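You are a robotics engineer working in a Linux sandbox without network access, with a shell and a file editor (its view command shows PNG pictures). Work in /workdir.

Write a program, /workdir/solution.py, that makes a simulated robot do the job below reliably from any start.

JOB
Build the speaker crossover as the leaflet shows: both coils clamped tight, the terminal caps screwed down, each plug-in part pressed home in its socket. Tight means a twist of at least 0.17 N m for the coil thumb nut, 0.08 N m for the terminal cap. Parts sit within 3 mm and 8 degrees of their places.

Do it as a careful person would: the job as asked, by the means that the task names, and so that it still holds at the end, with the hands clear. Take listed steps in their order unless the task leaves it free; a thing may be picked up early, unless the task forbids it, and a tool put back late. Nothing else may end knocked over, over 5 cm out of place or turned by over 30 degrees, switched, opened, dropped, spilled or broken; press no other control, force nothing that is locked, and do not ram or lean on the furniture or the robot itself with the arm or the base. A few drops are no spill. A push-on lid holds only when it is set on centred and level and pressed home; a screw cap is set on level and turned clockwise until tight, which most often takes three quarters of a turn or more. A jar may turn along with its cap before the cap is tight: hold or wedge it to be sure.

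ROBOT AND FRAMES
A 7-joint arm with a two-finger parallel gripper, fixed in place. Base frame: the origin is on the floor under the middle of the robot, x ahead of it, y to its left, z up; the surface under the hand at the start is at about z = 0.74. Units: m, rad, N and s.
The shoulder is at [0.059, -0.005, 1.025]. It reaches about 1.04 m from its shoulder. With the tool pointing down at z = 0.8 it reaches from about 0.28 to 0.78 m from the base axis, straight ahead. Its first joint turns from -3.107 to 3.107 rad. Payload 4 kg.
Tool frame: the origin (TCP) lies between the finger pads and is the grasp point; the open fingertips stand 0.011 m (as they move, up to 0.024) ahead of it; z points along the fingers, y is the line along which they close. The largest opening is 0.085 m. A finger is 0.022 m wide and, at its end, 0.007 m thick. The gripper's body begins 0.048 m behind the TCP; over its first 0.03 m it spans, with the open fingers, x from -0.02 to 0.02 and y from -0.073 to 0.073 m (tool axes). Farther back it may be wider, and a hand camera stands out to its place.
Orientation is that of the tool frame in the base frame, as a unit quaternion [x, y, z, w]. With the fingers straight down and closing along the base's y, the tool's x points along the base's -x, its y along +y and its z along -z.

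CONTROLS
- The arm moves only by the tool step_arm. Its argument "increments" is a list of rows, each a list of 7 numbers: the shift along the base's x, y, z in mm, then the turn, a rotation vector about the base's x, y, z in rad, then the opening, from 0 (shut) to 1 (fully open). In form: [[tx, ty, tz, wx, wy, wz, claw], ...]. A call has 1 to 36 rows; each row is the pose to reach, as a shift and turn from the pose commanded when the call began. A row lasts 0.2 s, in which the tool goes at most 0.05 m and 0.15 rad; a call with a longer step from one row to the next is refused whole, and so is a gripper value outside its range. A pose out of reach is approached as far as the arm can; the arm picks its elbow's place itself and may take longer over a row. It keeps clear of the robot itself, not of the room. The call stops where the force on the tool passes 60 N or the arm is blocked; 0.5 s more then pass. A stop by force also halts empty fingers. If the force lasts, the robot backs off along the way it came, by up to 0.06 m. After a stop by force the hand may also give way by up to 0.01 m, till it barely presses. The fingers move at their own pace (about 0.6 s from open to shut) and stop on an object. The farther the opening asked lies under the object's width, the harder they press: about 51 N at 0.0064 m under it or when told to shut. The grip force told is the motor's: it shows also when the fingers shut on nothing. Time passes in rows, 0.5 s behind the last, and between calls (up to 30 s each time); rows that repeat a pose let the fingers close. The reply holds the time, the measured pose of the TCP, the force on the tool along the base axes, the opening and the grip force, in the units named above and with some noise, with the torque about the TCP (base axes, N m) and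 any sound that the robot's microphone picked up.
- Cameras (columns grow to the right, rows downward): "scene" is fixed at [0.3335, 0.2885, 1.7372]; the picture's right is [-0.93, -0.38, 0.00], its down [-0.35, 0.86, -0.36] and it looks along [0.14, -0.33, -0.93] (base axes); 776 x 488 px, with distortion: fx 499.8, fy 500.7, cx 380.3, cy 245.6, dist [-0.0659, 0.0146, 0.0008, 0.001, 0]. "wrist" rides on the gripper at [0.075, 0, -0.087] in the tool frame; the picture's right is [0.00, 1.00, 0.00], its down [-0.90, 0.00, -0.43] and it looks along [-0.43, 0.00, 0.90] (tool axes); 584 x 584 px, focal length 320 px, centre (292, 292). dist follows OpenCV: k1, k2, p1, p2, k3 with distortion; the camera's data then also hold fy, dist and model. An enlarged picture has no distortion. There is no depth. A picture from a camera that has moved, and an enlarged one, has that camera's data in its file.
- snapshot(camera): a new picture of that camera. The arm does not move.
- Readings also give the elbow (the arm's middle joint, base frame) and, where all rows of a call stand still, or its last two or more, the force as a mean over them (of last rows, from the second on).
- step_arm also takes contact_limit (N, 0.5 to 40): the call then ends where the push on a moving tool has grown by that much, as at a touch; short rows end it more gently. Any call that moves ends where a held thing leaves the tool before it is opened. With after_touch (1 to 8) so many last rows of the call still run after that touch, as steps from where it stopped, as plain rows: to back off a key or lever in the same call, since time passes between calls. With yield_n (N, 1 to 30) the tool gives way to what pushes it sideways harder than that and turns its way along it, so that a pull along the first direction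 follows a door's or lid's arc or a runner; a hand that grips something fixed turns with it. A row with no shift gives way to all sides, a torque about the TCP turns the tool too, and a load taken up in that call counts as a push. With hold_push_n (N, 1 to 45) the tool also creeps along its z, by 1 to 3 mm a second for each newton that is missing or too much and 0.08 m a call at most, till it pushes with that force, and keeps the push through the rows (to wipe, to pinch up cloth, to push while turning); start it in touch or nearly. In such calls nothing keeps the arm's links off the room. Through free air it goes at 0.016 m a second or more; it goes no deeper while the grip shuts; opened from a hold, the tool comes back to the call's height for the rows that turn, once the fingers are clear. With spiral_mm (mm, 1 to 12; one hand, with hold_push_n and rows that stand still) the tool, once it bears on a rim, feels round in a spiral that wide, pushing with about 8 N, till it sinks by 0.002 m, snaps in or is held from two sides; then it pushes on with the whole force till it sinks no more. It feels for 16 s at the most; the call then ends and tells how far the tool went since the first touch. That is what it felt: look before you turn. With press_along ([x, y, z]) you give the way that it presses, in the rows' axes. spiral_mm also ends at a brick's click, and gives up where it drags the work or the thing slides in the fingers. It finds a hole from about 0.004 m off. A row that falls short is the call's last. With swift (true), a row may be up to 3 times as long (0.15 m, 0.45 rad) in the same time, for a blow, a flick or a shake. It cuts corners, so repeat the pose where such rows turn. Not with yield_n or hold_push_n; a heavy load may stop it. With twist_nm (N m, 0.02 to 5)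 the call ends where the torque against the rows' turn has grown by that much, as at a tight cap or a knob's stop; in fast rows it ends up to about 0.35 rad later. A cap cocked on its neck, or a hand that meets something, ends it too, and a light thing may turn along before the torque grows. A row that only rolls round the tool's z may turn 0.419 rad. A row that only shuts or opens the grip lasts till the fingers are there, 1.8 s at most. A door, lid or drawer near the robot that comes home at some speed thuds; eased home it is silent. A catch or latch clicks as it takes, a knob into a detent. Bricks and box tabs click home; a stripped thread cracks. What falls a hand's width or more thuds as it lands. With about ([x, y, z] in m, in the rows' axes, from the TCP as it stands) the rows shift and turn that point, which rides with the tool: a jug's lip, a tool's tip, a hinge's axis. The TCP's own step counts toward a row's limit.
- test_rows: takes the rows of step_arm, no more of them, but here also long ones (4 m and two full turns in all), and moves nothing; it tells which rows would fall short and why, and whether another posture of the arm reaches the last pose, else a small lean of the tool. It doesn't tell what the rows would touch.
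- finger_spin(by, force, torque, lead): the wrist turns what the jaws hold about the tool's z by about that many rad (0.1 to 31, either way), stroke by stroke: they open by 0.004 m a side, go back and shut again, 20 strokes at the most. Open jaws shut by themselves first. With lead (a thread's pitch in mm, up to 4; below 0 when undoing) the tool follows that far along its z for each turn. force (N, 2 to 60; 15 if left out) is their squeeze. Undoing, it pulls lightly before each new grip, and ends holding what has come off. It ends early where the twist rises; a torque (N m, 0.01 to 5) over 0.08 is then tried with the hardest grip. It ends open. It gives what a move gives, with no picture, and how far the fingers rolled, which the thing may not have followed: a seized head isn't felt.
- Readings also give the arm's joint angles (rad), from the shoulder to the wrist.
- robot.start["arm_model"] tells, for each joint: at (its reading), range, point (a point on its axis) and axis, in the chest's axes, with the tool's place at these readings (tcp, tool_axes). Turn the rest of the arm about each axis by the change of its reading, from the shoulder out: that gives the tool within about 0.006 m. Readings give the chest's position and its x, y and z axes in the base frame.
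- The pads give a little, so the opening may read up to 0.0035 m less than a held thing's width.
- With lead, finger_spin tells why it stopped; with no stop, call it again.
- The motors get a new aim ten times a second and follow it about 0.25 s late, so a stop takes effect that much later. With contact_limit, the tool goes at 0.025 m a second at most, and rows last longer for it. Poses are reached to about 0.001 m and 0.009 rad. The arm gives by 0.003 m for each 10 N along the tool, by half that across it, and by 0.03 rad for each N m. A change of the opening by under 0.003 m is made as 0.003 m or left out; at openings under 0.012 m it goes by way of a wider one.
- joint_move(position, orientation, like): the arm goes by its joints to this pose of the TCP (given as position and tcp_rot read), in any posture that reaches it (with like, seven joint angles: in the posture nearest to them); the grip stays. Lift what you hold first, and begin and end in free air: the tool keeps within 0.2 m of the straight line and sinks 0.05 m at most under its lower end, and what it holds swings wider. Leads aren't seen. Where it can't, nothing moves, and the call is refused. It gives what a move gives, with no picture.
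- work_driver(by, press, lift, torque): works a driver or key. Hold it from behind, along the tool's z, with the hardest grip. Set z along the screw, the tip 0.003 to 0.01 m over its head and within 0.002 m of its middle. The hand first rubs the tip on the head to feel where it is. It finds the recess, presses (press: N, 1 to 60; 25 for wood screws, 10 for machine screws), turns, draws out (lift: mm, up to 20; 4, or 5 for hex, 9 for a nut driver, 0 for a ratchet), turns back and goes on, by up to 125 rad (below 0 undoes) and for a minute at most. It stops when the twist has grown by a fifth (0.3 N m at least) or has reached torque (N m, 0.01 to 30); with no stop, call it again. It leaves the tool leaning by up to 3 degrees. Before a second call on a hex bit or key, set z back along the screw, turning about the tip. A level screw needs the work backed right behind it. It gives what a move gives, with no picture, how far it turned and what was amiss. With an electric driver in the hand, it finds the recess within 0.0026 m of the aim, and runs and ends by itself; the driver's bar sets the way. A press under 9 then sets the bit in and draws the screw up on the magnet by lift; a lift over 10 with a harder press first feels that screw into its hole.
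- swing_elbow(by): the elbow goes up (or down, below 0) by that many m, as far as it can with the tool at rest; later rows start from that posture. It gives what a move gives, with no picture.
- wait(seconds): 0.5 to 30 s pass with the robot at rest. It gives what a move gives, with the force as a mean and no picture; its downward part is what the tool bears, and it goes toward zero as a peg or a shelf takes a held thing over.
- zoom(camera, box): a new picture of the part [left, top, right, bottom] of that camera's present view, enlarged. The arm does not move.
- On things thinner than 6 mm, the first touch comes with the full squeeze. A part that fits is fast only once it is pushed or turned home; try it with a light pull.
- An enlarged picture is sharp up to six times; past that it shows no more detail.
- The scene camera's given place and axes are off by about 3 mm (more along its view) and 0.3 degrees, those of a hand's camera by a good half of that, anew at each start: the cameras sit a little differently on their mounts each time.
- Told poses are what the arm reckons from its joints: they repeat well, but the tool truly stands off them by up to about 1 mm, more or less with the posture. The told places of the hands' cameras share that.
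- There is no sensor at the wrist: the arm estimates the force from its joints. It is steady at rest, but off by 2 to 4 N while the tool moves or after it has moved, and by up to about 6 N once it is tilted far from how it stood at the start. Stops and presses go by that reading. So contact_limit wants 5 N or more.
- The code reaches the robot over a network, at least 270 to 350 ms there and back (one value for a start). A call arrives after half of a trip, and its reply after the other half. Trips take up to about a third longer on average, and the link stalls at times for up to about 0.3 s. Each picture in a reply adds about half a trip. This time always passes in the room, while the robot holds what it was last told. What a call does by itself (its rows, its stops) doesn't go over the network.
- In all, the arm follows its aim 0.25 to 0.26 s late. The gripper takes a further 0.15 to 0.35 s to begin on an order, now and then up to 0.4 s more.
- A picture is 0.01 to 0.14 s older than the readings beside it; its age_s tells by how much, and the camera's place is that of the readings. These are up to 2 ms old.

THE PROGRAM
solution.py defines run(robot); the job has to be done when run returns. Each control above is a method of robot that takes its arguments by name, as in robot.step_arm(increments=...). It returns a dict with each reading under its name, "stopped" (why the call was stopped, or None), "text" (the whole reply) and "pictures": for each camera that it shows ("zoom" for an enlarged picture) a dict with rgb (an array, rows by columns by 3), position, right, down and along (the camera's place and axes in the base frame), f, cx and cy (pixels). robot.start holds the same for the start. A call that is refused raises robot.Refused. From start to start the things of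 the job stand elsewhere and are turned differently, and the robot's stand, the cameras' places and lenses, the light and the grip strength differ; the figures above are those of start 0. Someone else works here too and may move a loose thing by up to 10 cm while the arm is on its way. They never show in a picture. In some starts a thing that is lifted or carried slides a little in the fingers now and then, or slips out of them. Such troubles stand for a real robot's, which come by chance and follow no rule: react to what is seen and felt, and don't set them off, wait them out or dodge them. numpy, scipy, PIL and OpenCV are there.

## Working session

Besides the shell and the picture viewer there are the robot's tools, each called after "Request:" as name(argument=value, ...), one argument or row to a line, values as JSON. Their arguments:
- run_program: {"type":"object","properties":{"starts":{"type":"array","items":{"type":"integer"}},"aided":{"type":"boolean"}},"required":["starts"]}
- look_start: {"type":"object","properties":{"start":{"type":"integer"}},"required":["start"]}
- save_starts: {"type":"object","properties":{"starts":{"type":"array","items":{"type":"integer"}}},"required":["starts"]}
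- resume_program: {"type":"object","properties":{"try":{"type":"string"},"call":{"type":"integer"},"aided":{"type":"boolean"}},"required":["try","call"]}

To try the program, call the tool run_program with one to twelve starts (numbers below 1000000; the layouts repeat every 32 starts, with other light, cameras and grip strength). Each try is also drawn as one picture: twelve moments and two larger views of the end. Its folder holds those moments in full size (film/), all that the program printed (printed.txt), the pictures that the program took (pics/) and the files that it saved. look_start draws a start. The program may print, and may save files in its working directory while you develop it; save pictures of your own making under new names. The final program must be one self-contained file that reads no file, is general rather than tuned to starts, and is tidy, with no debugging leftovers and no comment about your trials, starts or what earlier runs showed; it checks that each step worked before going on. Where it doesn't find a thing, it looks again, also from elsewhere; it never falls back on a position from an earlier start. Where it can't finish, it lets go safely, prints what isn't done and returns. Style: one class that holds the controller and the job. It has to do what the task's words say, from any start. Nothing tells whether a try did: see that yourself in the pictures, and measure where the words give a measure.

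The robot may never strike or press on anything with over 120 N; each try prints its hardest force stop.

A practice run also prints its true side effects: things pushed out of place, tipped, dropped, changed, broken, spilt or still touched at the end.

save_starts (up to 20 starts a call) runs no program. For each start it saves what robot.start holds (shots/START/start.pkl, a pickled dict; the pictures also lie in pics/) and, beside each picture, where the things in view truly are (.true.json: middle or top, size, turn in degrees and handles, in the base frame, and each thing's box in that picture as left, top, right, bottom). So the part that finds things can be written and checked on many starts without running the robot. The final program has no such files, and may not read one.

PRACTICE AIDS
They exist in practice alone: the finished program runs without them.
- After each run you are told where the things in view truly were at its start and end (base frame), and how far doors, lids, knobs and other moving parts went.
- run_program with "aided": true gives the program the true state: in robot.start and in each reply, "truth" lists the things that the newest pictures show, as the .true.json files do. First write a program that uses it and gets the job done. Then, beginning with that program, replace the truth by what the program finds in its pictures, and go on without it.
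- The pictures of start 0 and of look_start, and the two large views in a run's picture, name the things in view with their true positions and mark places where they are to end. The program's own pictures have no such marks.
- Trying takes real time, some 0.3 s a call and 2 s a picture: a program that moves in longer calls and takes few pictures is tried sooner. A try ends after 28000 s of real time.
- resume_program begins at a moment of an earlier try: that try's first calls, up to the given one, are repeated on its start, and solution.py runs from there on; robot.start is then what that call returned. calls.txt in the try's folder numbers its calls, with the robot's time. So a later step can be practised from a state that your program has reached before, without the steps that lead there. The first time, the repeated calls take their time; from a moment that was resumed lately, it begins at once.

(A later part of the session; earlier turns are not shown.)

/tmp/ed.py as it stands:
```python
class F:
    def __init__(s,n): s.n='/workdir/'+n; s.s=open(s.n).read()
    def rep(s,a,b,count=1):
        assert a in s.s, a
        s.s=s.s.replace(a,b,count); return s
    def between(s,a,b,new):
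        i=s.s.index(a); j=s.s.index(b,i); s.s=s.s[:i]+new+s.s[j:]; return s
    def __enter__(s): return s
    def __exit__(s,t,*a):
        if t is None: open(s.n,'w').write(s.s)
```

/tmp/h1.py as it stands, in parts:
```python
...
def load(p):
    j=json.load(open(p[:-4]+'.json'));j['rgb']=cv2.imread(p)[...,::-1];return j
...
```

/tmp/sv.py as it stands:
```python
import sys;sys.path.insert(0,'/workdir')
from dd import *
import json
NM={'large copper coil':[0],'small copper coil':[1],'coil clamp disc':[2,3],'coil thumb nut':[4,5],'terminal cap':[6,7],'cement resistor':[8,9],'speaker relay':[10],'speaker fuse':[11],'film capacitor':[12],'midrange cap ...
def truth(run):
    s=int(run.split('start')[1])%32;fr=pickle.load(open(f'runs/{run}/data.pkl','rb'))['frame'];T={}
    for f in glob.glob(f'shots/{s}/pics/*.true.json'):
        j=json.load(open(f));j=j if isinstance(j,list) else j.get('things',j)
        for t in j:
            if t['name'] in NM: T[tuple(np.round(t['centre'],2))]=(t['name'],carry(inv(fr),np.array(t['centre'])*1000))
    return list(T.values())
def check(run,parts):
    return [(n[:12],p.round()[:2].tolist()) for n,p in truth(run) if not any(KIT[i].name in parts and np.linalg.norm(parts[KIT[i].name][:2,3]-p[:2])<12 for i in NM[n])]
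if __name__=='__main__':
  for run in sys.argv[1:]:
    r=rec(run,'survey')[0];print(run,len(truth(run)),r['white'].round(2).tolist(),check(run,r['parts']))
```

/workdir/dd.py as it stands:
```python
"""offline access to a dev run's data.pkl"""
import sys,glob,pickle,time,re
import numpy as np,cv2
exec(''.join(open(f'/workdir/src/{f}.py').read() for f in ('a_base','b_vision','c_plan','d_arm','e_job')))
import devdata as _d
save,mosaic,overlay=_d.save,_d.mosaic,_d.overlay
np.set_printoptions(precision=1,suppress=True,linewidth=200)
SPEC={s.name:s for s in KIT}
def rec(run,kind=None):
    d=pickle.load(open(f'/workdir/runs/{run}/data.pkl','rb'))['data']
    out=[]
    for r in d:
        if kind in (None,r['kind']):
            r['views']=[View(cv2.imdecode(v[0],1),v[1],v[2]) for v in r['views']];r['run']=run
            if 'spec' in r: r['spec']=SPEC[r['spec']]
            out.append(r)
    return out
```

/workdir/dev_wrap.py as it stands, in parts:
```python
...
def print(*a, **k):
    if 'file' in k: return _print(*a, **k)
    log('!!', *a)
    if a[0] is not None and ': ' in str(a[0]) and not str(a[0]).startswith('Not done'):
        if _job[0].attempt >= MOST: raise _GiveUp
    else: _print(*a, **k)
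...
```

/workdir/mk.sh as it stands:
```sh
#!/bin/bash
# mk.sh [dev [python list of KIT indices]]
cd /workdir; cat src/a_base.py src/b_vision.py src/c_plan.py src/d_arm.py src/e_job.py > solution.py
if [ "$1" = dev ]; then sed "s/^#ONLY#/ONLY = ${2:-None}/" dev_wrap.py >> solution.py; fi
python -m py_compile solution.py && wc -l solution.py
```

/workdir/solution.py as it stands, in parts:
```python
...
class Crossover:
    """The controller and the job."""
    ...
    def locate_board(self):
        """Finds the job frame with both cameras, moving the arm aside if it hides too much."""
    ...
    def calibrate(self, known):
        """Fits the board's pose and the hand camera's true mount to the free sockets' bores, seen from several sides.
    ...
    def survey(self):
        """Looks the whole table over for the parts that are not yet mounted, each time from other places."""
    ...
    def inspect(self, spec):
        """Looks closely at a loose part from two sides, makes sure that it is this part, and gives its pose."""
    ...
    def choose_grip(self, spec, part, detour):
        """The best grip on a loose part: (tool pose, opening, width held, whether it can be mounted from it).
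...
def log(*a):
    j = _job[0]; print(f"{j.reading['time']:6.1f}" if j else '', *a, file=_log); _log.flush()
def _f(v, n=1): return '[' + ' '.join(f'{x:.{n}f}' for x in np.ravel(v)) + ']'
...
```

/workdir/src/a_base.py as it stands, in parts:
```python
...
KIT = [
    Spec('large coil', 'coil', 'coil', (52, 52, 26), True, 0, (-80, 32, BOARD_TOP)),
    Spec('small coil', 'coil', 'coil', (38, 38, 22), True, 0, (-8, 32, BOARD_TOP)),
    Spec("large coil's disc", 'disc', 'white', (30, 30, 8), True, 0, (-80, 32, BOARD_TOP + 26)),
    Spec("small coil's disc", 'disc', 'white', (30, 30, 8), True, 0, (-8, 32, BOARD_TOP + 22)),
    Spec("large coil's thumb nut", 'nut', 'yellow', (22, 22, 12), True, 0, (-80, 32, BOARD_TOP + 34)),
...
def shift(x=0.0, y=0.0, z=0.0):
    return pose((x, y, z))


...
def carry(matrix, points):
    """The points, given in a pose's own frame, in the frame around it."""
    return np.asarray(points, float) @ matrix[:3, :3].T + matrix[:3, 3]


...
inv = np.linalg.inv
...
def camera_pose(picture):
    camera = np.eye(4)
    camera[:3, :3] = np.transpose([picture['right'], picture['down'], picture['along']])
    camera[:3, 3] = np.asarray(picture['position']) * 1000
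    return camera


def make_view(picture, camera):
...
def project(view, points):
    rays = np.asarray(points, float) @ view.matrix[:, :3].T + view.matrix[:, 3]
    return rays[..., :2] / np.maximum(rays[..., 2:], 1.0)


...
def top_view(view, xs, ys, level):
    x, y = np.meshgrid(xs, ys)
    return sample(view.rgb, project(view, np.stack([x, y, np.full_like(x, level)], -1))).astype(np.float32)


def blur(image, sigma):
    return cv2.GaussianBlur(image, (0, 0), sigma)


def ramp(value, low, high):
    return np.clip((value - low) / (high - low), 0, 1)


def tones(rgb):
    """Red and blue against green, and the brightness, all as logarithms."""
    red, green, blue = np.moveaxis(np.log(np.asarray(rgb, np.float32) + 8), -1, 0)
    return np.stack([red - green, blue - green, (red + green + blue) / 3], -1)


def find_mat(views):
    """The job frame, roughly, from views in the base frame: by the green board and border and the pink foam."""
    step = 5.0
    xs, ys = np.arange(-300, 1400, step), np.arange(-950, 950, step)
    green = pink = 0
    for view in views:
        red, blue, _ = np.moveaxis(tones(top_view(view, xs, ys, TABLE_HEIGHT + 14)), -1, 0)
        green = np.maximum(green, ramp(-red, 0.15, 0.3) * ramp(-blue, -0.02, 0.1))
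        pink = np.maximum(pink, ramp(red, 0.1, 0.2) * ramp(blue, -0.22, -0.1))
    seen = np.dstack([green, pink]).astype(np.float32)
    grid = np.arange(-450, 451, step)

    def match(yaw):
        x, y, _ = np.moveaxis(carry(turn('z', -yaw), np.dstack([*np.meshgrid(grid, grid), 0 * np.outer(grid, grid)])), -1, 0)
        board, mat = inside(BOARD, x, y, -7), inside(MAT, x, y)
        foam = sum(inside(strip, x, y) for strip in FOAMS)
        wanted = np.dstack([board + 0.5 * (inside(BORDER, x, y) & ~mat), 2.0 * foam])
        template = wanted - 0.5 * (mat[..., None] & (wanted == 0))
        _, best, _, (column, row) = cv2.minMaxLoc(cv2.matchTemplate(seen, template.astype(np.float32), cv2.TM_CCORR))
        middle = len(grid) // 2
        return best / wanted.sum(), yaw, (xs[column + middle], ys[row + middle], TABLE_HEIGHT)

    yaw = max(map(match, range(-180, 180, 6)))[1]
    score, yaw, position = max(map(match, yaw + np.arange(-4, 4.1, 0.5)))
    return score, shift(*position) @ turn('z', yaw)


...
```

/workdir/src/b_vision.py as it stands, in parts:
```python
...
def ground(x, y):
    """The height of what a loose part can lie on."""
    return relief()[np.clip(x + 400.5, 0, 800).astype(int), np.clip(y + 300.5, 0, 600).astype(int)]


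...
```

```bash
cd /workdir; cat > /tmp/l1.py <<'E'
import sys;sys.path.insert(0,'/workdir')
from dd import *
import json,os
rows=[]
for s in sorted(int(x) for x in os.listdir('shots')):
    st=pickle.load(open(f'shots/{s}/start.pkl','rb'));P=st['pictures']
    vs=[make_view(p,camera_pose(p)) for p in P.values()];sc,fr=find_mat(vs)
    T=[t for f in glob.glob(f'shots/{s}/pics/*.true.json') for j in [json.load(open(f))] for t in (j if isinstance(j,list) else j['things']) if t['name']=='crossover board']
    err=np.linalg.norm(np.array(T[0]['centre'][:2])*1000-fr[:2,3]) if T else -1
    v=make_view(P['wrist'],inv(fr)@camera_pose(P['wrist']))
    xs,ys=np.arange(-340.,340,2),np.arange(-215.,105,2);x,y=np.meshgrid(xs,ys);im=top_view(v,xs,ys,9)
    m=(im.sum(2)>240)&(cv2.dilate(ground(x,y).astype('f4'),np.ones((13,13)))<10)
    w=np.median(tones(im[m]),0) if m.sum()>300 else [np.nan]*3
    g=P['wrist']['rgb'].astype('f4').mean(2);noise=np.median(np.abs(g-blur(g,1.5)))
    sharp=np.percentile(np.abs(g-blur(g,1)),99.8)/np.percentile(np.abs(blur(g,1)-blur(g,3)),99.8)
    rows.append((s,sc,err,*w,noise,sharp))
R=np.array(rows);np.save('/tmp/light.npy',R)
for k,n in ((1,'score'),(2,'err'),(3,'red'),(4,'blue'),(5,'light'),(6,'noise'),(7,'sharp')):
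    Q=R[~np.isnan(R[:,k])];o=Q[np.argsort(Q[:,k])]
    print(n,' '.join(f'{int(r[0])}:{r[k]:.2f}' for r in o[:6]),'..',' '.join(f'{int(r[0])}:{r[k]:.2f}' for r in o[-6:]))
E
OMP_NUM_THREADS=1 python /tmp/l1.py; grep -n "white" src/b_vision.py | grep "tones"
```

```text
score 12:0.47 80:0.54 78:0.59 74:0.66 53:0.68 107:0.71 .. 43:0.83 39:0.83 44:0.84 18:0.85 70:0.85 77:0.87
err 0:-1.00 1:-1.00 2:-1.00 3:-1.00 4:-1.00 5:-1.00 .. 20:2.83 43:4.12 50:5.00 39:5.39 7:5.83 32:8.00
red 74:-0.10 32:-0.08 0:-0.07 17:-0.06 15:-0.06 77:-0.06 .. 9:0.03 37:0.03 83:0.03 12:0.03 3:0.05 16:0.07
blue 4:-0.08 83:-0.08 9:-0.08 12:-0.08 84:-0.07 3:-0.06 .. 106:0.03 0:0.04 82:0.05 32:0.05 17:0.06 77:0.06
light 4:4.89 45:4.92 32:4.93 18:4.93 19:4.98 5:4.98 .. 38:5.27 85:5.32 77:5.35 12:5.40 78:5.42 84:5.44
noise 35:0.66 5:0.68 9:0.70 40:0.74 16:0.74 46:0.75 .. 42:1.61 12:1.65 3:1.73 34:1.76 50:1.81 82:1.82
sharp 72:0.40 48:0.40 4:0.45 19:0.46 38:0.47 49:0.50 .. 33:1.42 32:1.43 78:1.47 8:1.50 104:1.52 7:1.55
103:    tone = tones(rgb) - white
221:def body_tones(spec, part, views, white):
224:    return np.vstack([tones(sample(blur(view.rgb, 1.0), project(view, points))) for view in views]) - white
229:    return max(likeness(body_tones(spec, part, [view], white), spec.colour).mean() for view in views)
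350:    tone = tones(rgb) - white
400:                sightings.append(Sighting(score, spec, part, np.median(body_tones(spec, part, near, white)[..., 2])))
438:        red, blue, light = np.moveaxis(tones(rgb) - white, -1, 0)
```

```bash
cd /workdir && cat > /tmp/e1.py <<'E'
import sys;sys.path.insert(0,'/tmp')
from ed import F
with F('src/a_base.py') as f:
    f.between("def tones(","def find_mat",'''def tones(rgb, white=(0, 0, 0)):
    """Red and blue against green, and the brightness, all as logarithms and counted from the tones `white`.
    Pixels that are nearly burnt out have lost the light's colour cast already."""
    red, green, blue = np.moveaxis(np.log(np.asarray(rgb, np.float32) + 8), -1, 0)
    light = (red + green + blue) / 3
    cast = ramp(-light, -5.56, -5.44)
    return np.stack([red - green - cast * white[0], blue - green - cast * white[1], light - white[2]], -1)


''')
with F('src/b_vision.py') as f:
    f.rep("tones(rgb) - white","tones(rgb, white)",3)
    f.rep("project(view, points))) for view in views]) - white","project(view, points)), white) for view in views])")
E
python /tmp/e1.py; ./mk.sh dev; cat >> solution.py <<'E'
import json, glob
NM={'large copper coil':[0],'small copper coil':[1],'coil clamp disc':[2,3],'coil thumb nut':[4,5],'terminal cap':[6,7],'cement resistor':[8,9],'speaker relay':[10],'speaker fuse':[11],'film capacitor':[12],'midrange capacitor':[13],'bass capacitor':[14]}
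def _build(self):
    self.locate_board(); self.calibrate(known=False)
    T = {}; tp = self.take_picture
    def take(*a):
        r = tp(*a)
        for t in self.robot.last.get('truth', []):
            if t['name'] in NM:
                p = carry(inv(self.frame), np.array(t['centre']) * 1000)
                if all(np.linalg.norm(p - q) > 8 for q in T.setdefault(t['name'], [])): T[t['name']].append(p)
        return r
    self.take_picture = take; self.survey(); del self.take_picture
    todo = []
    for n, ps in T.items():
        good = [i for i in NM[n] if KIT[i] in self.loose and any(np.linalg.norm(self.loose[KIT[i]][:2, 3] - p[:2]) < 12 for p in ps)]
        lost = [p for p in ps if all(np.linalg.norm(self.loose[KIT[i]][:2, 3] - p[:2]) >= 12 for i in good)]
        for i, p in zip([i for i in NM[n] if i not in good], lost):
            log('!! MISSED', KIT[i].name, _f(p)); self.loose[KIT[i]] = shift(*p)
    for spec in KIT:
        try:
            if spec in self.loose: self.choose_grip(spec, self.inspect(spec), 4)
        except Trouble as t: log('!!', spec.name, t)
Crossover.build = _build
E
```

```text
1669 solution.py
```

Request:
run_program(
  starts=[84,78,77,85,82,72,48,74],
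  aided=true,
)

```text
start 84: the program ran to its end; ended at 233 s after 138 calls; force stops 0; side effects: none; picture: runs/032_start84/film.png
truly, at the start (base frame, m): large copper coil middle [0.476, 0.522, 0.762], turned 1.0 degrees; coil clamp disc middle [0.235, 0.332, 0.753], turned 89.0 degrees; small copper coil middle [0.592, 0.415, 0.76], turned 47.0 degrees; coil clamp disc middle [0.529, 0.111, 0.753], turned -7.0 degrees; coil thumb nut middle [0.443, 0.193, 0.755], turned -119.0 degrees; coil thumb nut middle [0.286, 0.464, 0.746], turned -126.0 degrees; terminal cap middle [0.502, 0.009, 0.749], turned 121.0 degrees; terminal cap middle [0.687, 0.023, 0.758], turned 153.0 degrees; bass capacitor middle [0.752, 0.077, 0.761], turned 56.0 degrees; midrange capacitor middle [0.809, 0.116, 0.758], turned 17.0 degrees; film capacitor middle [0.863, 0.096, 0.756], turned -147.0 degrees; cement resistor middle [0.561, -0.032, 0.752], turned -24.0 degrees; cement resistor middle [0.708, 0.104, 0.754], turned -129.0 degrees; speaker relay middle [0.566, 0.027, 0.755], turned 70.0 degrees; speaker fuse middle [0.409, 0.168, 0.754], turned 35.0 degrees
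truly, at the end (base frame, m): large copper coil middle [0.476, 0.522, 0.762], turned 1.0 degrees; coil clamp disc middle [0.235, 0.332, 0.753], turned 89.0 degrees; small copper coil middle [0.592, 0.415, 0.76], turned 47.0 degrees; coil clamp disc middle [0.529, 0.111, 0.753], turned -7.0 degrees; coil thumb nut middle [0.443, 0.193, 0.755], turned -119.0 degrees; coil thumb nut middle [0.286, 0.464, 0.746], turned -126.0 degrees; terminal cap middle [0.502, 0.009, 0.749], turned 121.0 degrees; terminal cap middle [0.687, 0.023, 0.758], turned 153.0 degrees; bass capacitor middle [0.752, 0.077, 0.761], turned 56.0 degrees; midrange capacitor middle [0.809, 0.116, 0.758], turned 17.0 degrees; film capacitor middle [0.863, 0.096, 0.756], turned -147.0 degrees; cement resistor middle [0.561, -0.032, 0.752], turned -24.0 degrees; cement resistor middle [0.708, 0.104, 0.754], turned -129.0 degrees; speaker relay middle [0.566, 0.027, 0.755], turned 70.0 degrees; speaker fuse middle [0.409, 0.168, 0.754], turned 35.0 degrees; grey job board middle [0.56, 0.213, 0.749], turned -44.0 degrees

start 78: the program ran to its end; ended at 227 s after 138 calls; force stops 0; side effects: none; picture: runs/032_start78/film.png
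truly, at the start (base frame, m): large copper coil middle [0.827, 0.382, 0.76], turned 148.0 degrees; coil clamp disc middle [0.511, 0.372, 0.753], turned -93.0 degrees; small copper coil middle [0.762, 0.31, 0.76], turned -8.0 degrees; coil clamp disc middle [0.528, 0.225, 0.753], turned 6.0 degrees; coil thumb nut middle [0.607, 0.362, 0.755], turned 14.0 degrees; coil thumb nut middle [0.587, 0.437, 0.755], turned 128.0 degrees; terminal cap middle [0.543, 0.041, 0.758], turned -36.0 degrees; terminal cap middle [0.452, 0.105, 0.749], turned -36.0 degrees; bass capacitor middle [0.882, -0.25, 0.753], turned -40.0 degrees; midrange capacitor middle [0.738, -0.111, 0.758], turned -40.0 degrees; film capacitor middle [0.659, -0.17, 0.756], turned 168.0 degrees; cement resistor middle [0.525, -0.253, 0.748], turned -7.0 degrees; cement resistor middle [0.578, -0.153, 0.754], turned 164.0 degrees; speaker relay middle [0.522, -0.034, 0.755], turned 17.0 degrees; speaker fuse middle [0.497, -0.154, 0.754], turned -59.0 degrees
truly, at the end (base frame, m): large copper coil middle [0.898, 0.44, 0.753], turned 147.0 degrees; coil clamp disc middle [0.511, 0.372, 0.753], turned -93.0 degrees; small copper coil middle [0.762, 0.31, 0.76], turned -8.0 degrees; coil clamp disc middle [0.528, 0.225, 0.753], turned 6.0 degrees; coil thumb nut middle [0.607, 0.362, 0.755], turned 14.0 degrees; coil thumb nut middle [0.587, 0.437, 0.755], turned 128.0 degrees; terminal cap middle [0.543, 0.041, 0.758], turned -36.0 degrees; terminal cap middle [0.452, 0.105, 0.749], turned -36.0 degrees; bass capacitor middle [0.882, -0.25, 0.753], turned -40.0 degrees; midrange capacitor middle [0.738, -0.111, 0.758], turned -40.0 degrees; film capacitor middle [0.659, -0.17, 0.756], turned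 168.0 degrees; cement resistor middle [0.525, -0.253, 0.748], turned -7.0 degrees; cement resistor middle [0.578, -0.153, 0.754], turned 164.0 degrees; speaker relay middle [0.522, -0.034, 0.755], turned 17.0 degrees; speaker fuse middle [0.497, -0.154, 0.754], turned -59.0 degrees; green signal plug middle [0.89, -0.337, 0.746], turned 88.0 degrees

start 77: the program ran to its end; ended at 243 s after 138 calls; force stops 0; side effects: none; picture: runs/032_start77/film.png
truly, at the start (base frame, m): large copper coil middle [0.591, 0.372, 0.762], turned -93.0 degrees; coil clamp disc middle [0.541, 0.517, 0.751], turned -17.0 degrees; small copper coil middle [0.48, 0.337, 0.76], turned -27.0 degrees; coil clamp disc middle [0.324, 0.339, 0.753], turned -44.0 degrees; coil thumb nut middle [0.339, 0.218, 0.755], turned 156.0 degrees; coil thumb nut middle [0.361, 0.062, 0.755], turned -36.0 degrees; terminal cap middle [0.408, 0.512, 0.749], turned -177.0 degrees; terminal cap middle [0.301, 0.282, 0.758], turned 37.0 degrees; bass capacitor middle [0.637, -0.087, 0.762], turned -47.0 degrees; midrange capacitor middle [0.622, -0.018, 0.758], turned 34.0 degrees; film capacitor middle [0.68, -0.034, 0.755], turned 60.0 degrees; cement resistor middle [0.404, 0.033, 0.754], turned 9.0 degrees; cement resistor middle [0.363, -0.156, 0.754], turned 37.0 degrees; speaker relay middle [0.374, -0.032, 0.755], turned 161.0 degrees; speaker fuse middle [0.45, -0.053, 0.754], turned 117.0 degrees; green signal lead middle [0.684, -0.282, 0.742]
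truly, at the end (base frame, m): large copper coil middle [0.591, 0.372, 0.762], turned -93.0 degrees; coil clamp disc middle [0.541, 0.517, 0.751], turned -17.0 degrees; small copper coil middle [0.48, 0.337, 0.76], turned -27.0 degrees; coil clamp disc middle [0.324, 0.339, 0.753], turned -44.0 degrees; coil thumb nut middle [0.339, 0.218, 0.755], turned 156.0 degrees; coil thumb nut middle [0.361, 0.062, 0.755], turned -36.0 degrees; terminal cap middle [0.408, 0.512, 0.749], turned -177.0 degrees; terminal cap middle [0.301, 0.282, 0.758], turned 37.0 degrees; bass capacitor middle [0.637, -0.087, 0.762], turned -47.0 degrees; midrange capacitor middle [0.622, -0.018, 0.758], turned 34.0 degrees; film capacitor middle [0.68, -0.034, 0.755], turned 60.0 degrees; cement resistor middle [0.404, 0.033, 0.754], turned 9.0 degrees; cement resistor middle [0.363, -0.156, 0.754], turned 37.0 degrees; speaker relay middle [0.374, -0.032, 0.755], turned 161.0 degrees; speaker fuse middle [0.45, -0.053, 0.754], turned 117.0 degrees; green signal lead middle [0.684, -0.282, 0.742]

start 85: the program ran to its end; ended at 231 s after 138 calls; force stops 0; side effects: none; picture: runs/032_start85/film.png
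truly, at the start (base frame, m): large copper coil middle [0.544, 0.432, 0.762], turned -156.0 degrees; coil clamp disc middle [0.305, 0.432, 0.753], turned -101.0 degrees; small copper coil middle [0.619, 0.364, 0.76], turned -19.0 degrees; coil clamp disc middle [0.363, 0.348, 0.753], turned 175.0 degrees; coil thumb nut middle [0.389, 0.276, 0.755], turned -14.0 degrees; coil thumb nut middle [0.445, 0.341, 0.755], turned -169.0 degrees; terminal cap middle [0.307, 0.264, 0.749], turned 2.0 degrees; terminal cap middle [0.387, -0.003, 0.758], turned -114.0 degrees; bass capacitor middle [0.709, 0.318, 0.753], turned 72.0 degrees; midrange capacitor middle [0.748, 0.088, 0.749], turned 10.0 degrees; film capacitor middle [0.57, 0.008, 0.758], turned -119.0 degrees; cement resistor middle [0.663, -0.141, 0.754], turned -171.0 degrees; cement resistor middle [0.407, -0.04, 0.754], turned -157.0 degrees; speaker relay middle [0.361, -0.07, 0.753], turned -157.0 degrees; speaker fuse middle [0.463, 0.047, 0.754], turned 32.0 degrees
truly, at the end (base frame, m): large copper coil middle [0.544, 0.432, 0.762], turned -156.0 degrees; small copper coil middle [0.619, 0.364, 0.76], turned -19.0 degrees; coil clamp disc middle [0.363, 0.348, 0.753], turned 175.0 degrees; coil thumb nut middle [0.389, 0.276, 0.755], turned -14.0 degrees; coil thumb nut middle [0.445, 0.341, 0.755], turned -169.0 degrees; terminal cap middle [0.307, 0.264, 0.749], turned 2.0 degrees; terminal cap middle [0.387, -0.003, 0.758], turned -114.0 degrees; bass capacitor middle [0.709, 0.318, 0.753], turned 72.0 degrees; midrange capacitor middle [0.748, 0.088, 0.749], turned 10.0 degrees; film capacitor middle [0.57, 0.008, 0.758], turned -119.0 degrees; cement resistor middle [0.663, -0.141,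 0.754], turned -171.0 degrees; cement resistor middle [0.407, -0.04, 0.754], turned -157.0 degrees; speaker relay middle [0.361, -0.07, 0.753], turned -157.0 degrees; speaker fuse middle [0.463, 0.047, 0.754], turned 32.0 degrees; crossover board middle [0.563, 0.167, 0.777], turned -82.0 degrees; crossover leaflet middle [0.853, 0.189, 0.873], turned -83.0 degrees

start 82: the program ran to its end; ended at 225 s after 138 calls; force stops 0; side effects: none; picture: runs/032_start82/film.png
truly, at the start (base frame, m): large copper coil middle [0.804, 0.243, 0.759], turned 93.0 degrees; coil clamp disc middle [0.457, 0.259, 0.753], turned -129.0 degrees; small copper coil middle [0.74, -0.022, 0.757], turned 0.0 degrees; coil clamp disc middle [0.54, 0.18, 0.753], turned -169.0 degrees; coil thumb nut middle [0.528, 0.275, 0.755], turned 75.0 degrees; coil thumb nut middle [0.595, 0.312, 0.755], turned -104.0 degrees; terminal cap middle [0.355, -0.021, 0.749], turned 74.0 degrees; terminal cap middle [0.379, -0.334, 0.749], turned 161.0 degrees; bass capacitor middle [0.532, -0.292, 0.761], turned -3.0 degrees; midrange capacitor middle [0.651, -0.161, 0.758], turned -10.0 degrees; film capacitor middle [0.659, -0.224, 0.756], turned 163.0 degrees; cement resistor middle [0.482, -0.019, 0.754], turned 170.0 degrees; cement resistor middle [0.453, -0.107, 0.754], turned -105.0 degrees; speaker relay middle [0.419, 0.005, 0.755], turned -99.0 degrees; speaker fuse middle [0.39, -0.169, 0.754], turned 175.0 degrees; green signal lead middle [0.602, -0.465, 0.742]
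truly, at the end (base frame, m): large copper coil middle [0.804, 0.243, 0.759], turned 93.0 degrees; coil clamp disc middle [0.457, 0.259, 0.753], turned -129.0 degrees; small copper coil middle [0.74, -0.022, 0.757], turned 0.0 degrees; coil clamp disc middle [0.54, 0.18, 0.753], turned -169.0 degrees; coil thumb nut middle [0.528, 0.275, 0.755], turned 75.0 degrees; coil thumb nut middle [0.595, 0.312, 0.755], turned -104.0 degrees; terminal cap middle [0.355, -0.021, 0.749], turned 74.0 degrees; terminal cap middle [0.379, -0.334, 0.749], turned 161.0 degrees; bass capacitor middle [0.532, -0.292, 0.761], turned -3.0 degrees; midrange capacitor middle [0.651, -0.161, 0.758], turned -10.0 degrees; film capacitor middle [0.659, -0.224, 0.756], turned 163.0 degrees; cement resistor middle [0.482, -0.019, 0.754], turned 170.0 degrees; cement resistor middle [0.453, -0.107, 0.754], turned -105.0 degrees; speaker relay middle [0.419, 0.005, 0.755], turned -99.0 degrees; speaker fuse middle [0.39, -0.169, 0.754], turned 175.0 degrees; green signal lead middle [0.602, -0.465, 0.742]

start 72: the program ran to its end; ended at 227 s after 138 calls; force stops 0; side effects: none; picture: runs/032_start72/film.png
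truly, at the start (base frame, m): large copper coil middle [0.677, 0.239, 0.762], turned -116.0 degrees; coil clamp disc middle [0.522, 0.333, 0.753], turned -117.0 degrees; small copper coil middle [0.741, 0.304, 0.756], turned 77.0 degrees; coil clamp disc middle [0.665, 0.375, 0.753], turned 166.0 degrees; coil thumb nut middle [0.403, 0.196, 0.755], turned -123.0 degrees; coil thumb nut middle [0.512, 0.276, 0.755], turned -136.0 degrees; terminal cap middle [0.423, 0.084, 0.758], turned -8.0 degrees; terminal cap middle [0.358, 0.161, 0.749], turned -99.0 degrees; bass capacitor middle [0.64, -0.261, 0.761], turned 32.0 degrees; midrange capacitor middle [0.664, -0.184, 0.758], turned 4.0 degrees; film capacitor middle [0.683, -0.251, 0.756], turned -69.0 degrees; cement resistor middle [0.438, -0.046, 0.754], turned 51.0 degrees; cement resistor middle [0.385, -0.036, 0.754], turned 55.0 degrees; speaker relay middle [0.394, 0.015, 0.755], turned 38.0 degrees; speaker fuse middle [0.469, -0.092, 0.754], turned 135.0 degrees
truly, at the end (base frame, m): large copper coil middle [0.677, 0.239, 0.762], turned -116.0 degrees; coil clamp disc middle [0.522, 0.333, 0.753], turned -117.0 degrees; small copper coil middle [0.741, 0.304, 0.756], turned 77.0 degrees; coil clamp disc middle [0.665, 0.375, 0.753], turned 166.0 degrees; coil thumb nut middle [0.403, 0.196, 0.755], turned -123.0 degrees; coil thumb nut middle [0.512, 0.276, 0.755], turned -136.0 degrees; terminal cap middle [0.423, 0.084, 0.758], turned -8.0 degrees; terminal cap middle [0.358, 0.161, 0.749], turned -99.0 degrees; bass capacitor middle [0.64, -0.261, 0.761], turned 32.0 degrees; midrange capacitor middle [0.664, -0.184, 0.758], turned 4.0 degrees; film capacitor middle [0.683, -0.251, 0.756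], turned -69.0 degrees; cement resistor middle [0.438, -0.046, 0.754], turned 51.0 degrees; cement resistor middle [0.385, -0.036, 0.754], turned 55.0 degrees; speaker relay middle [0.394, 0.015, 0.755], turned 38.0 degrees; speaker fuse middle [0.469, -0.092, 0.754], turned 135.0 degrees; green signal lead middle [0.655, -0.415, 0.742]

start 48: the program ran to its end; ended at 244 s after 152 calls; force stops 0; side effects: none; picture: runs/032_start48/film.png
truly, at the start (base frame, m): large copper coil middle [0.734, 0.319, 0.762], turned -12.0 degrees; coil clamp disc middle [0.531, 0.384, 0.753], turned -107.0 degrees; small copper coil middle [0.677, 0.234, 0.76], turned 80.0 degrees; coil clamp disc middle [0.363, 0.117, 0.749], turned 164.0 degrees; coil thumb nut middle [0.43, 0.087, 0.755], turned -54.0 degrees; coil thumb nut middle [0.445, 0.343, 0.755], turned -155.0 degrees; terminal cap middle [0.547, 0.232, 0.758], turned 80.0 degrees; terminal cap middle [0.459, 0.003, 0.758], turned 150.0 degrees; bass capacitor middle [0.544, -0.122, 0.764], turned -99.0 degrees; midrange capacitor middle [0.693, -0.094, 0.756], turned -40.0 degrees; film capacitor middle [0.635, -0.139, 0.756], turned 85.0 degrees; cement resistor middle [0.528, -0.178, 0.754], turned -104.0 degrees; cement resistor middle [0.493, -0.26, 0.754], turned 48.0 degrees; speaker relay middle [0.352, -0.1, 0.755], turned -133.0 degrees; speaker fuse middle [0.565, -0.278, 0.752], turned -11.0 degrees; grey job board middle [0.542, 0.082, 0.749], turned -99.0 degrees
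truly, at the end (base frame, m): large copper coil middle [0.734, 0.319, 0.762], turned -12.0 degrees; coil clamp disc middle [0.531, 0.384, 0.753], turned -107.0 degrees; small copper coil middle [0.677, 0.234, 0.76], turned 80.0 degrees; coil clamp disc middle [0.363, 0.117, 0.749], turned 164.0 degrees; coil thumb nut middle [0.43, 0.087, 0.755], turned -54.0 degrees; coil thumb nut middle [0.445, 0.343, 0.755], turned -155.0 degrees; terminal cap middle [0.547, 0.232, 0.758], turned 80.0 degrees; terminal cap middle [0.459, 0.003, 0.758], turned 150.0 degrees; bass capacitor middle [0.544, -0.122, 0.764], turned -99.0 degrees; cement resistor middle [0.528, -0.178, 0.754], turned -104.0 degrees; cement resistor middle [0.493, -0.26, 0.754], turned 48.0 degrees; speaker fuse middle [0.565, -0.278, 0.752], turned -11.0 degrees; grey job board middle [0.542, 0.082, 0.749], turned -99.0 degrees; crossover board middle [0.597, 0.074, 0.777], turned -99.0 degrees; crossover leaflet middle [0.876, 0.032, 0.873], turned -104.0 degrees; green signal lead middle [0.612, -0.392, 0.742]

start 74: the program ran to its end; ended at 225 s after 138 calls; force stops 0; side effects: none; picture: runs/032_start74/film.png
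truly, at the start (base frame, m): large copper coil middle [0.255, 0.754, 0.761], turned 142.0 degrees; coil clamp disc middle [0.168, 0.631, 0.753], turned -93.0 degrees; small copper coil middle [0.504, 0.491, 0.757], turned 175.0 degrees; coil clamp disc middle [0.067, 0.532, 0.753], turned 139.0 degrees; coil thumb nut middle [0.194, 0.449, 0.755], turned -45.0 degrees; coil thumb nut middle [0.098, 0.425, 0.755], turned 132.0 degrees; terminal cap middle [0.138, 0.4, 0.758], turned -129.0 degrees; terminal cap middle [0.052, 0.477, 0.758], turned -150.0 degrees; bass capacitor middle [0.459, 0.542, 0.758], turned 75.0 degrees; midrange capacitor middle [0.62, 0.29, 0.758], turned 134.0 degrees; film capacitor middle [0.579, 0.306, 0.756], turned -35.0 degrees; cement resistor middle [0.187, 0.411, 0.754], turned -36.0 degrees; cement resistor middle [0.449, 0.088, 0.754], turned -157.0 degrees; speaker relay middle [0.293, 0.298, 0.755], turned -97.0 degrees; speaker fuse middle [0.174, 0.336, 0.754], turned 97.0 degrees; grey job board middle [0.323, 0.421, 0.749], turned -47.0 degrees
truly, at the end (base frame, m): large copper coil middle [0.255, 0.754, 0.761], turned 142.0 degrees; coil clamp disc middle [0.168, 0.631, 0.753], turned -93.0 degrees; small copper coil middle [0.504, 0.491, 0.757], turned 175.0 degrees; coil clamp disc middle [0.067, 0.532, 0.753], turned 139.0 degrees; coil thumb nut middle [0.194, 0.449, 0.755], turned -45.0 degrees; coil thumb nut middle [0.098, 0.425, 0.755], turned 132.0 degrees; terminal cap middle [0.138, 0.4, 0.758], turned -129.0 degrees; terminal cap middle [0.052, 0.477, 0.758], turned -150.0 degrees; bass capacitor middle [0.445, 0.602, 0.753], turned 118.0 degrees; midrange capacitor middle [0.62, 0.29, 0.758],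 turned 134.0 degrees; film capacitor middle [0.579, 0.306, 0.756], turned -35.0 degrees; cement resistor middle [0.187, 0.411, 0.754], turned -36.0 degrees; cement resistor middle [0.449, 0.088, 0.754], turned -157.0 degrees; speaker relay middle [0.293, 0.298, 0.755], turned -97.0 degrees; speaker fuse middle [0.174, 0.336, 0.754], turned 97.0 degrees; crossover board middle [0.363, 0.458, 0.777], turned -47.0 degrees
```

```bash
cd /workdir && ls && wc -l src/*.py && cat mk.sh dev_wrap.py
```

```text
__pycache__
dd.py
dev_collect.py
dev_wrap.py
devdata.py
lg.sh
mk.sh
mkprobe.py
pics
pr.sh
probe_lib.py
runs
shots
sm.sh
solution.py
src
start0
tile.py
  245 src/a_base.py
  452 src/b_vision.py
  200 src/c_plan.py
  297 src/d_arm.py
  368 src/e_job.py
 1562 total
#!/bin/bash
# mk.sh [dev [python list of KIT indices]]
cd /workdir; cat src/a_base.py src/b_vision.py src/c_plan.py src/d_arm.py src/e_job.py > solution.py
if [ "$1" = dev ]; then sed "s/^#ONLY#/ONLY = ${2:-None}/" dev_wrap.py >> solution.py; fi
python -m py_compile solution.py && wc -l solution.py


# ================= DEV ONLY
import pickle, time as _time
ONLY = None
#ONLY#
_log = open('log.txt', 'w'); _data = []; _job = [None]
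def log(*a):
    j = _job[0]; print(f"{j.reading['time']:6.1f}" if j else '', *a, file=_log); _log.flush()
def _f(v, n=1): return '[' + ' '.join(f'{x:.{n}f}' for x in np.ravel(v)) + ']'
def _T(T): return f'{_f(T[:3,3])} z{_f(T[:3,2],2)} x{_f(T[:3,0],2)}'
def _pack(v): return (cv2.imencode('.jpg', v.rgb, [cv2.IMWRITE_JPEG_QUALITY, 97])[1], v.matrix, v.eye)
def _truth(j, r, spec, near):
    best = min(((np.linalg.norm(carry(inv(j.frame), np.array(t['centre']) * 1000) - near), i, t) for i, t in enumerate(r.get('truth', [])) if 'size' in t and max(t['size']) < .06), default=None)
    return None if best is None else dict(best[2], P=carry(inv(j.frame), np.array(best[2]['centre']) * 1000))
class _Proxy:
    def __init__(s, robot): s.r = robot; s.start = robot.start; s.Refused = robot.Refused; s.n = 0; s.last = {}
    def __getattr__(s, name):
        def call(**k):
            s.n += 1
            try: r = getattr(s.r, name)(**k)
            except s.Refused as e:
                log('   REFUSED', name, str(e)[:200]); raise
            j = _job[0]
            if name in ('zoom', 'snapshot'): s.last = r
            elif name == 'test_rows':
                if 'would fall short' in r: log('   short', r['text'][:160].replace('\n', ' '))
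            else:
                j.reading = r; o = {a: b for a, b in k.items() if a not in ('increments', 'position', 'orientation', 'like')}
                if o or r['stopped'] or r.get('heard', 'snap') != 'snap' or name != 'step_arm' or len(k.get('increments', [])) == 1 and r['gripper_force'] > 1:
                    extra = {a: b for a, b in r.items() if not a.startswith(('joints allow', 'stopped in')) and a not in ('time', 'position', 'tcp_rot', 'wrist_force', 'wrist_torque', 'width', 'gripper_force', 'joint angles', 'elbow', 'chest position', 'chest axes', 'stopped', 'text', 'pictures', 'truth', 'mean force', 'stops so far')}
                    log(f'   #{s.n}', name[:6], *o.values(), _f(j.hand[:3, 3]), 'F' + _f(r['wrist_force'], 0), f"w{r['width']*1000:.1f} g{r['gripper_force']:.0f}", (r['stopped'] or '').replace('the force on the tool changed by as much as was asked', 'TOUCH').replace('stopped in ', '').split('; the commanded')[0][:130], extra or '')
            return r
        return call
def _wrap(name, after=None):
    f = getattr(Crossover, name)
    def g(self, *a, **k):
        log(f'#{self.robot.n}', name, a[0].name if a and isinstance(a[0], Spec) else '') if after is None else None
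        r = f(self, *a, **k)
        if after: after(self, r, *a)
        return r
    setattr(Crossover, name, g)
for _n in ('survey', 'install', 'mount', 'set_down', 'free_hand', 'unwind'): _wrap(_n)
_wrap('choose_grip', lambda j, r, spec, part, detour: log('  grip', _T(r[0]), f'lean{lean_of(r[0]):.0f} open{r[1]-r[2]} direct={r[3]} strain{arm_strain(r[0], j.shoulder):.1f}'))
_wrap('feel_top', lambda j, r, spec: log(f'  proud {r:.2f}'))
for _n in ('plug_in', 'thread_on'): _wrap(_n, lambda j, r, seat, *x: log('  IN', r, _f(j.offset_from(seat)), f'lean{lean_of(j.hand):.0f} head{bearing(j.hand[:3,2]):.0f}'))
_wrap('set_pins', lambda j, r, *x: log(f"  pins {r:.1f}:{j.reading['wrist_force'][2]:.0f}"))
_fc = find_cross
def find_cross(*a):
    r = _fc(*a); log('  cross', r); return r
_press = Crossover.press
def _pr(self, *a):
    cmd, tr = self.command, []
    def c(*b, **k):
        r = cmd(*b, **k); tr.append(f"{self.hand[2,3]-a[0]:.1f}:{self.reading['wrist_force'][2]:.0f}"); return r
    self.command = c; r = _press(self, *a); del self.command; log('  press', *tr[:-1], 'SNAP' * self.snapped); return r
Crossover.press = _pr
_cal = Crossover.calibrate
def _calib(self, known):
    f, n = self.frame, self.robot.n; _cal(self, known); d = inv(f) @ self.frame
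    if self.robot.n - n > 8 or np.abs(d - np.eye(4)).max() > 1e-6: log('  calibrated', self.robot.n - n, _f(d[:3, 3]), f'{bearing(d[:3,0]):.2f}')
Crossover.calibrate = _calib
_fl, _fh, _fp = fit_loose, fit_held, find_parts
_insurvey = [0]
def find_parts(views, wanted, white, trust):
    _insurvey[0] = 1; r = _fp(views, wanted, white, trust); _insurvey[0] = 0
    log('  found', ' '.join(str(KIT.index(s)) + _f(p[:2, 3], 0) for s, p in r.items()), 'missing', [s.name for s in wanted if s not in r])
    _data.append(dict(kind='survey', views=[_pack(v) for v in views], white=white, parts={s.name: p for s, p in r.items()}, n=_job[0].robot.n))
    return r
def fit_loose(spec, middle, views, white):
    T = _fl(spec, middle, views, white)
    if not _insurvey[0] and spec in _job[0].loose and np.linalg.norm(_job[0].loose[spec][:3, 3] - middle) < 1e-6:
        j = _job[0]; c = carry(T, (0, 0, -4 * bool(spec.pitch))); t = _truth(j, j.robot.last, spec, c)
        log('  seen', _T(T), spec.name[:9], _f(judge(spec, T, views, white), 2), 'flat' if laid_flat(spec, T) is not None else '', f"err{_f(c - t['P'])} tilt{t['tilt']}" if t else '')
        _data.append(dict(kind='loose', spec=spec.name, views=[_pack(v) for v in views], white=white, T=T, middle=middle, truth=t, n=j.robot.n))
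    return T
def fit_held(spec, expected, hand, view, white):
    T = _fh(spec, expected, hand, view, white); j = _job[0]; c = carry(T, (0, 0, -4 * bool(spec.pitch))); t = _truth(j, j.robot.last, spec, c)
    log('  held F' + _f(j.reading['wrist_force'], 0), 'd', _f((T - expected)[:3, 3]), 'rot', _f(np.degrees(rotvec_of(T @ inv(expected)))), f"err{_f(c - t['P'])} tilt{t['tilt']}/{np.degrees(np.arccos(min(1,T[2,2]))):.0f}" if t else '')
    _data.append(dict(kind='held', spec=spec.name, views=[_pack(view)], white=white, T=T, expected=expected, hand=hand, truth=t, n=j.robot.n))
    return T
_fs = find_socket
def find_socket(spec, view, white):
    r = _fs(spec, view, white); log('  socket', _f(r)); return r
_print = print
class _GiveUp(Exception): pass
def print(*a, **k):
    if 'file' in k: return _print(*a, **k)
    log('!!', *a)
    if a[0] is not None and ': ' in str(a[0]) and not str(a[0]).startswith('Not done'):
        if _job[0].attempt >= MOST: raise _GiveUp
    else: _print(*a, **k)
MOST = 3 if ONLY else 7
def run(robot):
    job = _job[0] = Crossover(_Proxy(robot))
    inst = job.install
    def install(spec):
        try: return inst(spec) if ONLY is None or KIT.index(spec) in ONLY else True
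        except _GiveUp:
            _print('gave up', spec.name); log('GAVE UP', spec.name)
            with suppress(Trouble): job.free_hand()
            job.held = None
            return spec.kind in ('plug', 'cap', 'nut')
    job.install = install
    try: job.build()
    finally:
        pickle.dump(dict(data=_data, frame=job.frame, err=job.camera_error), open('data.pkl', 'wb'))
```

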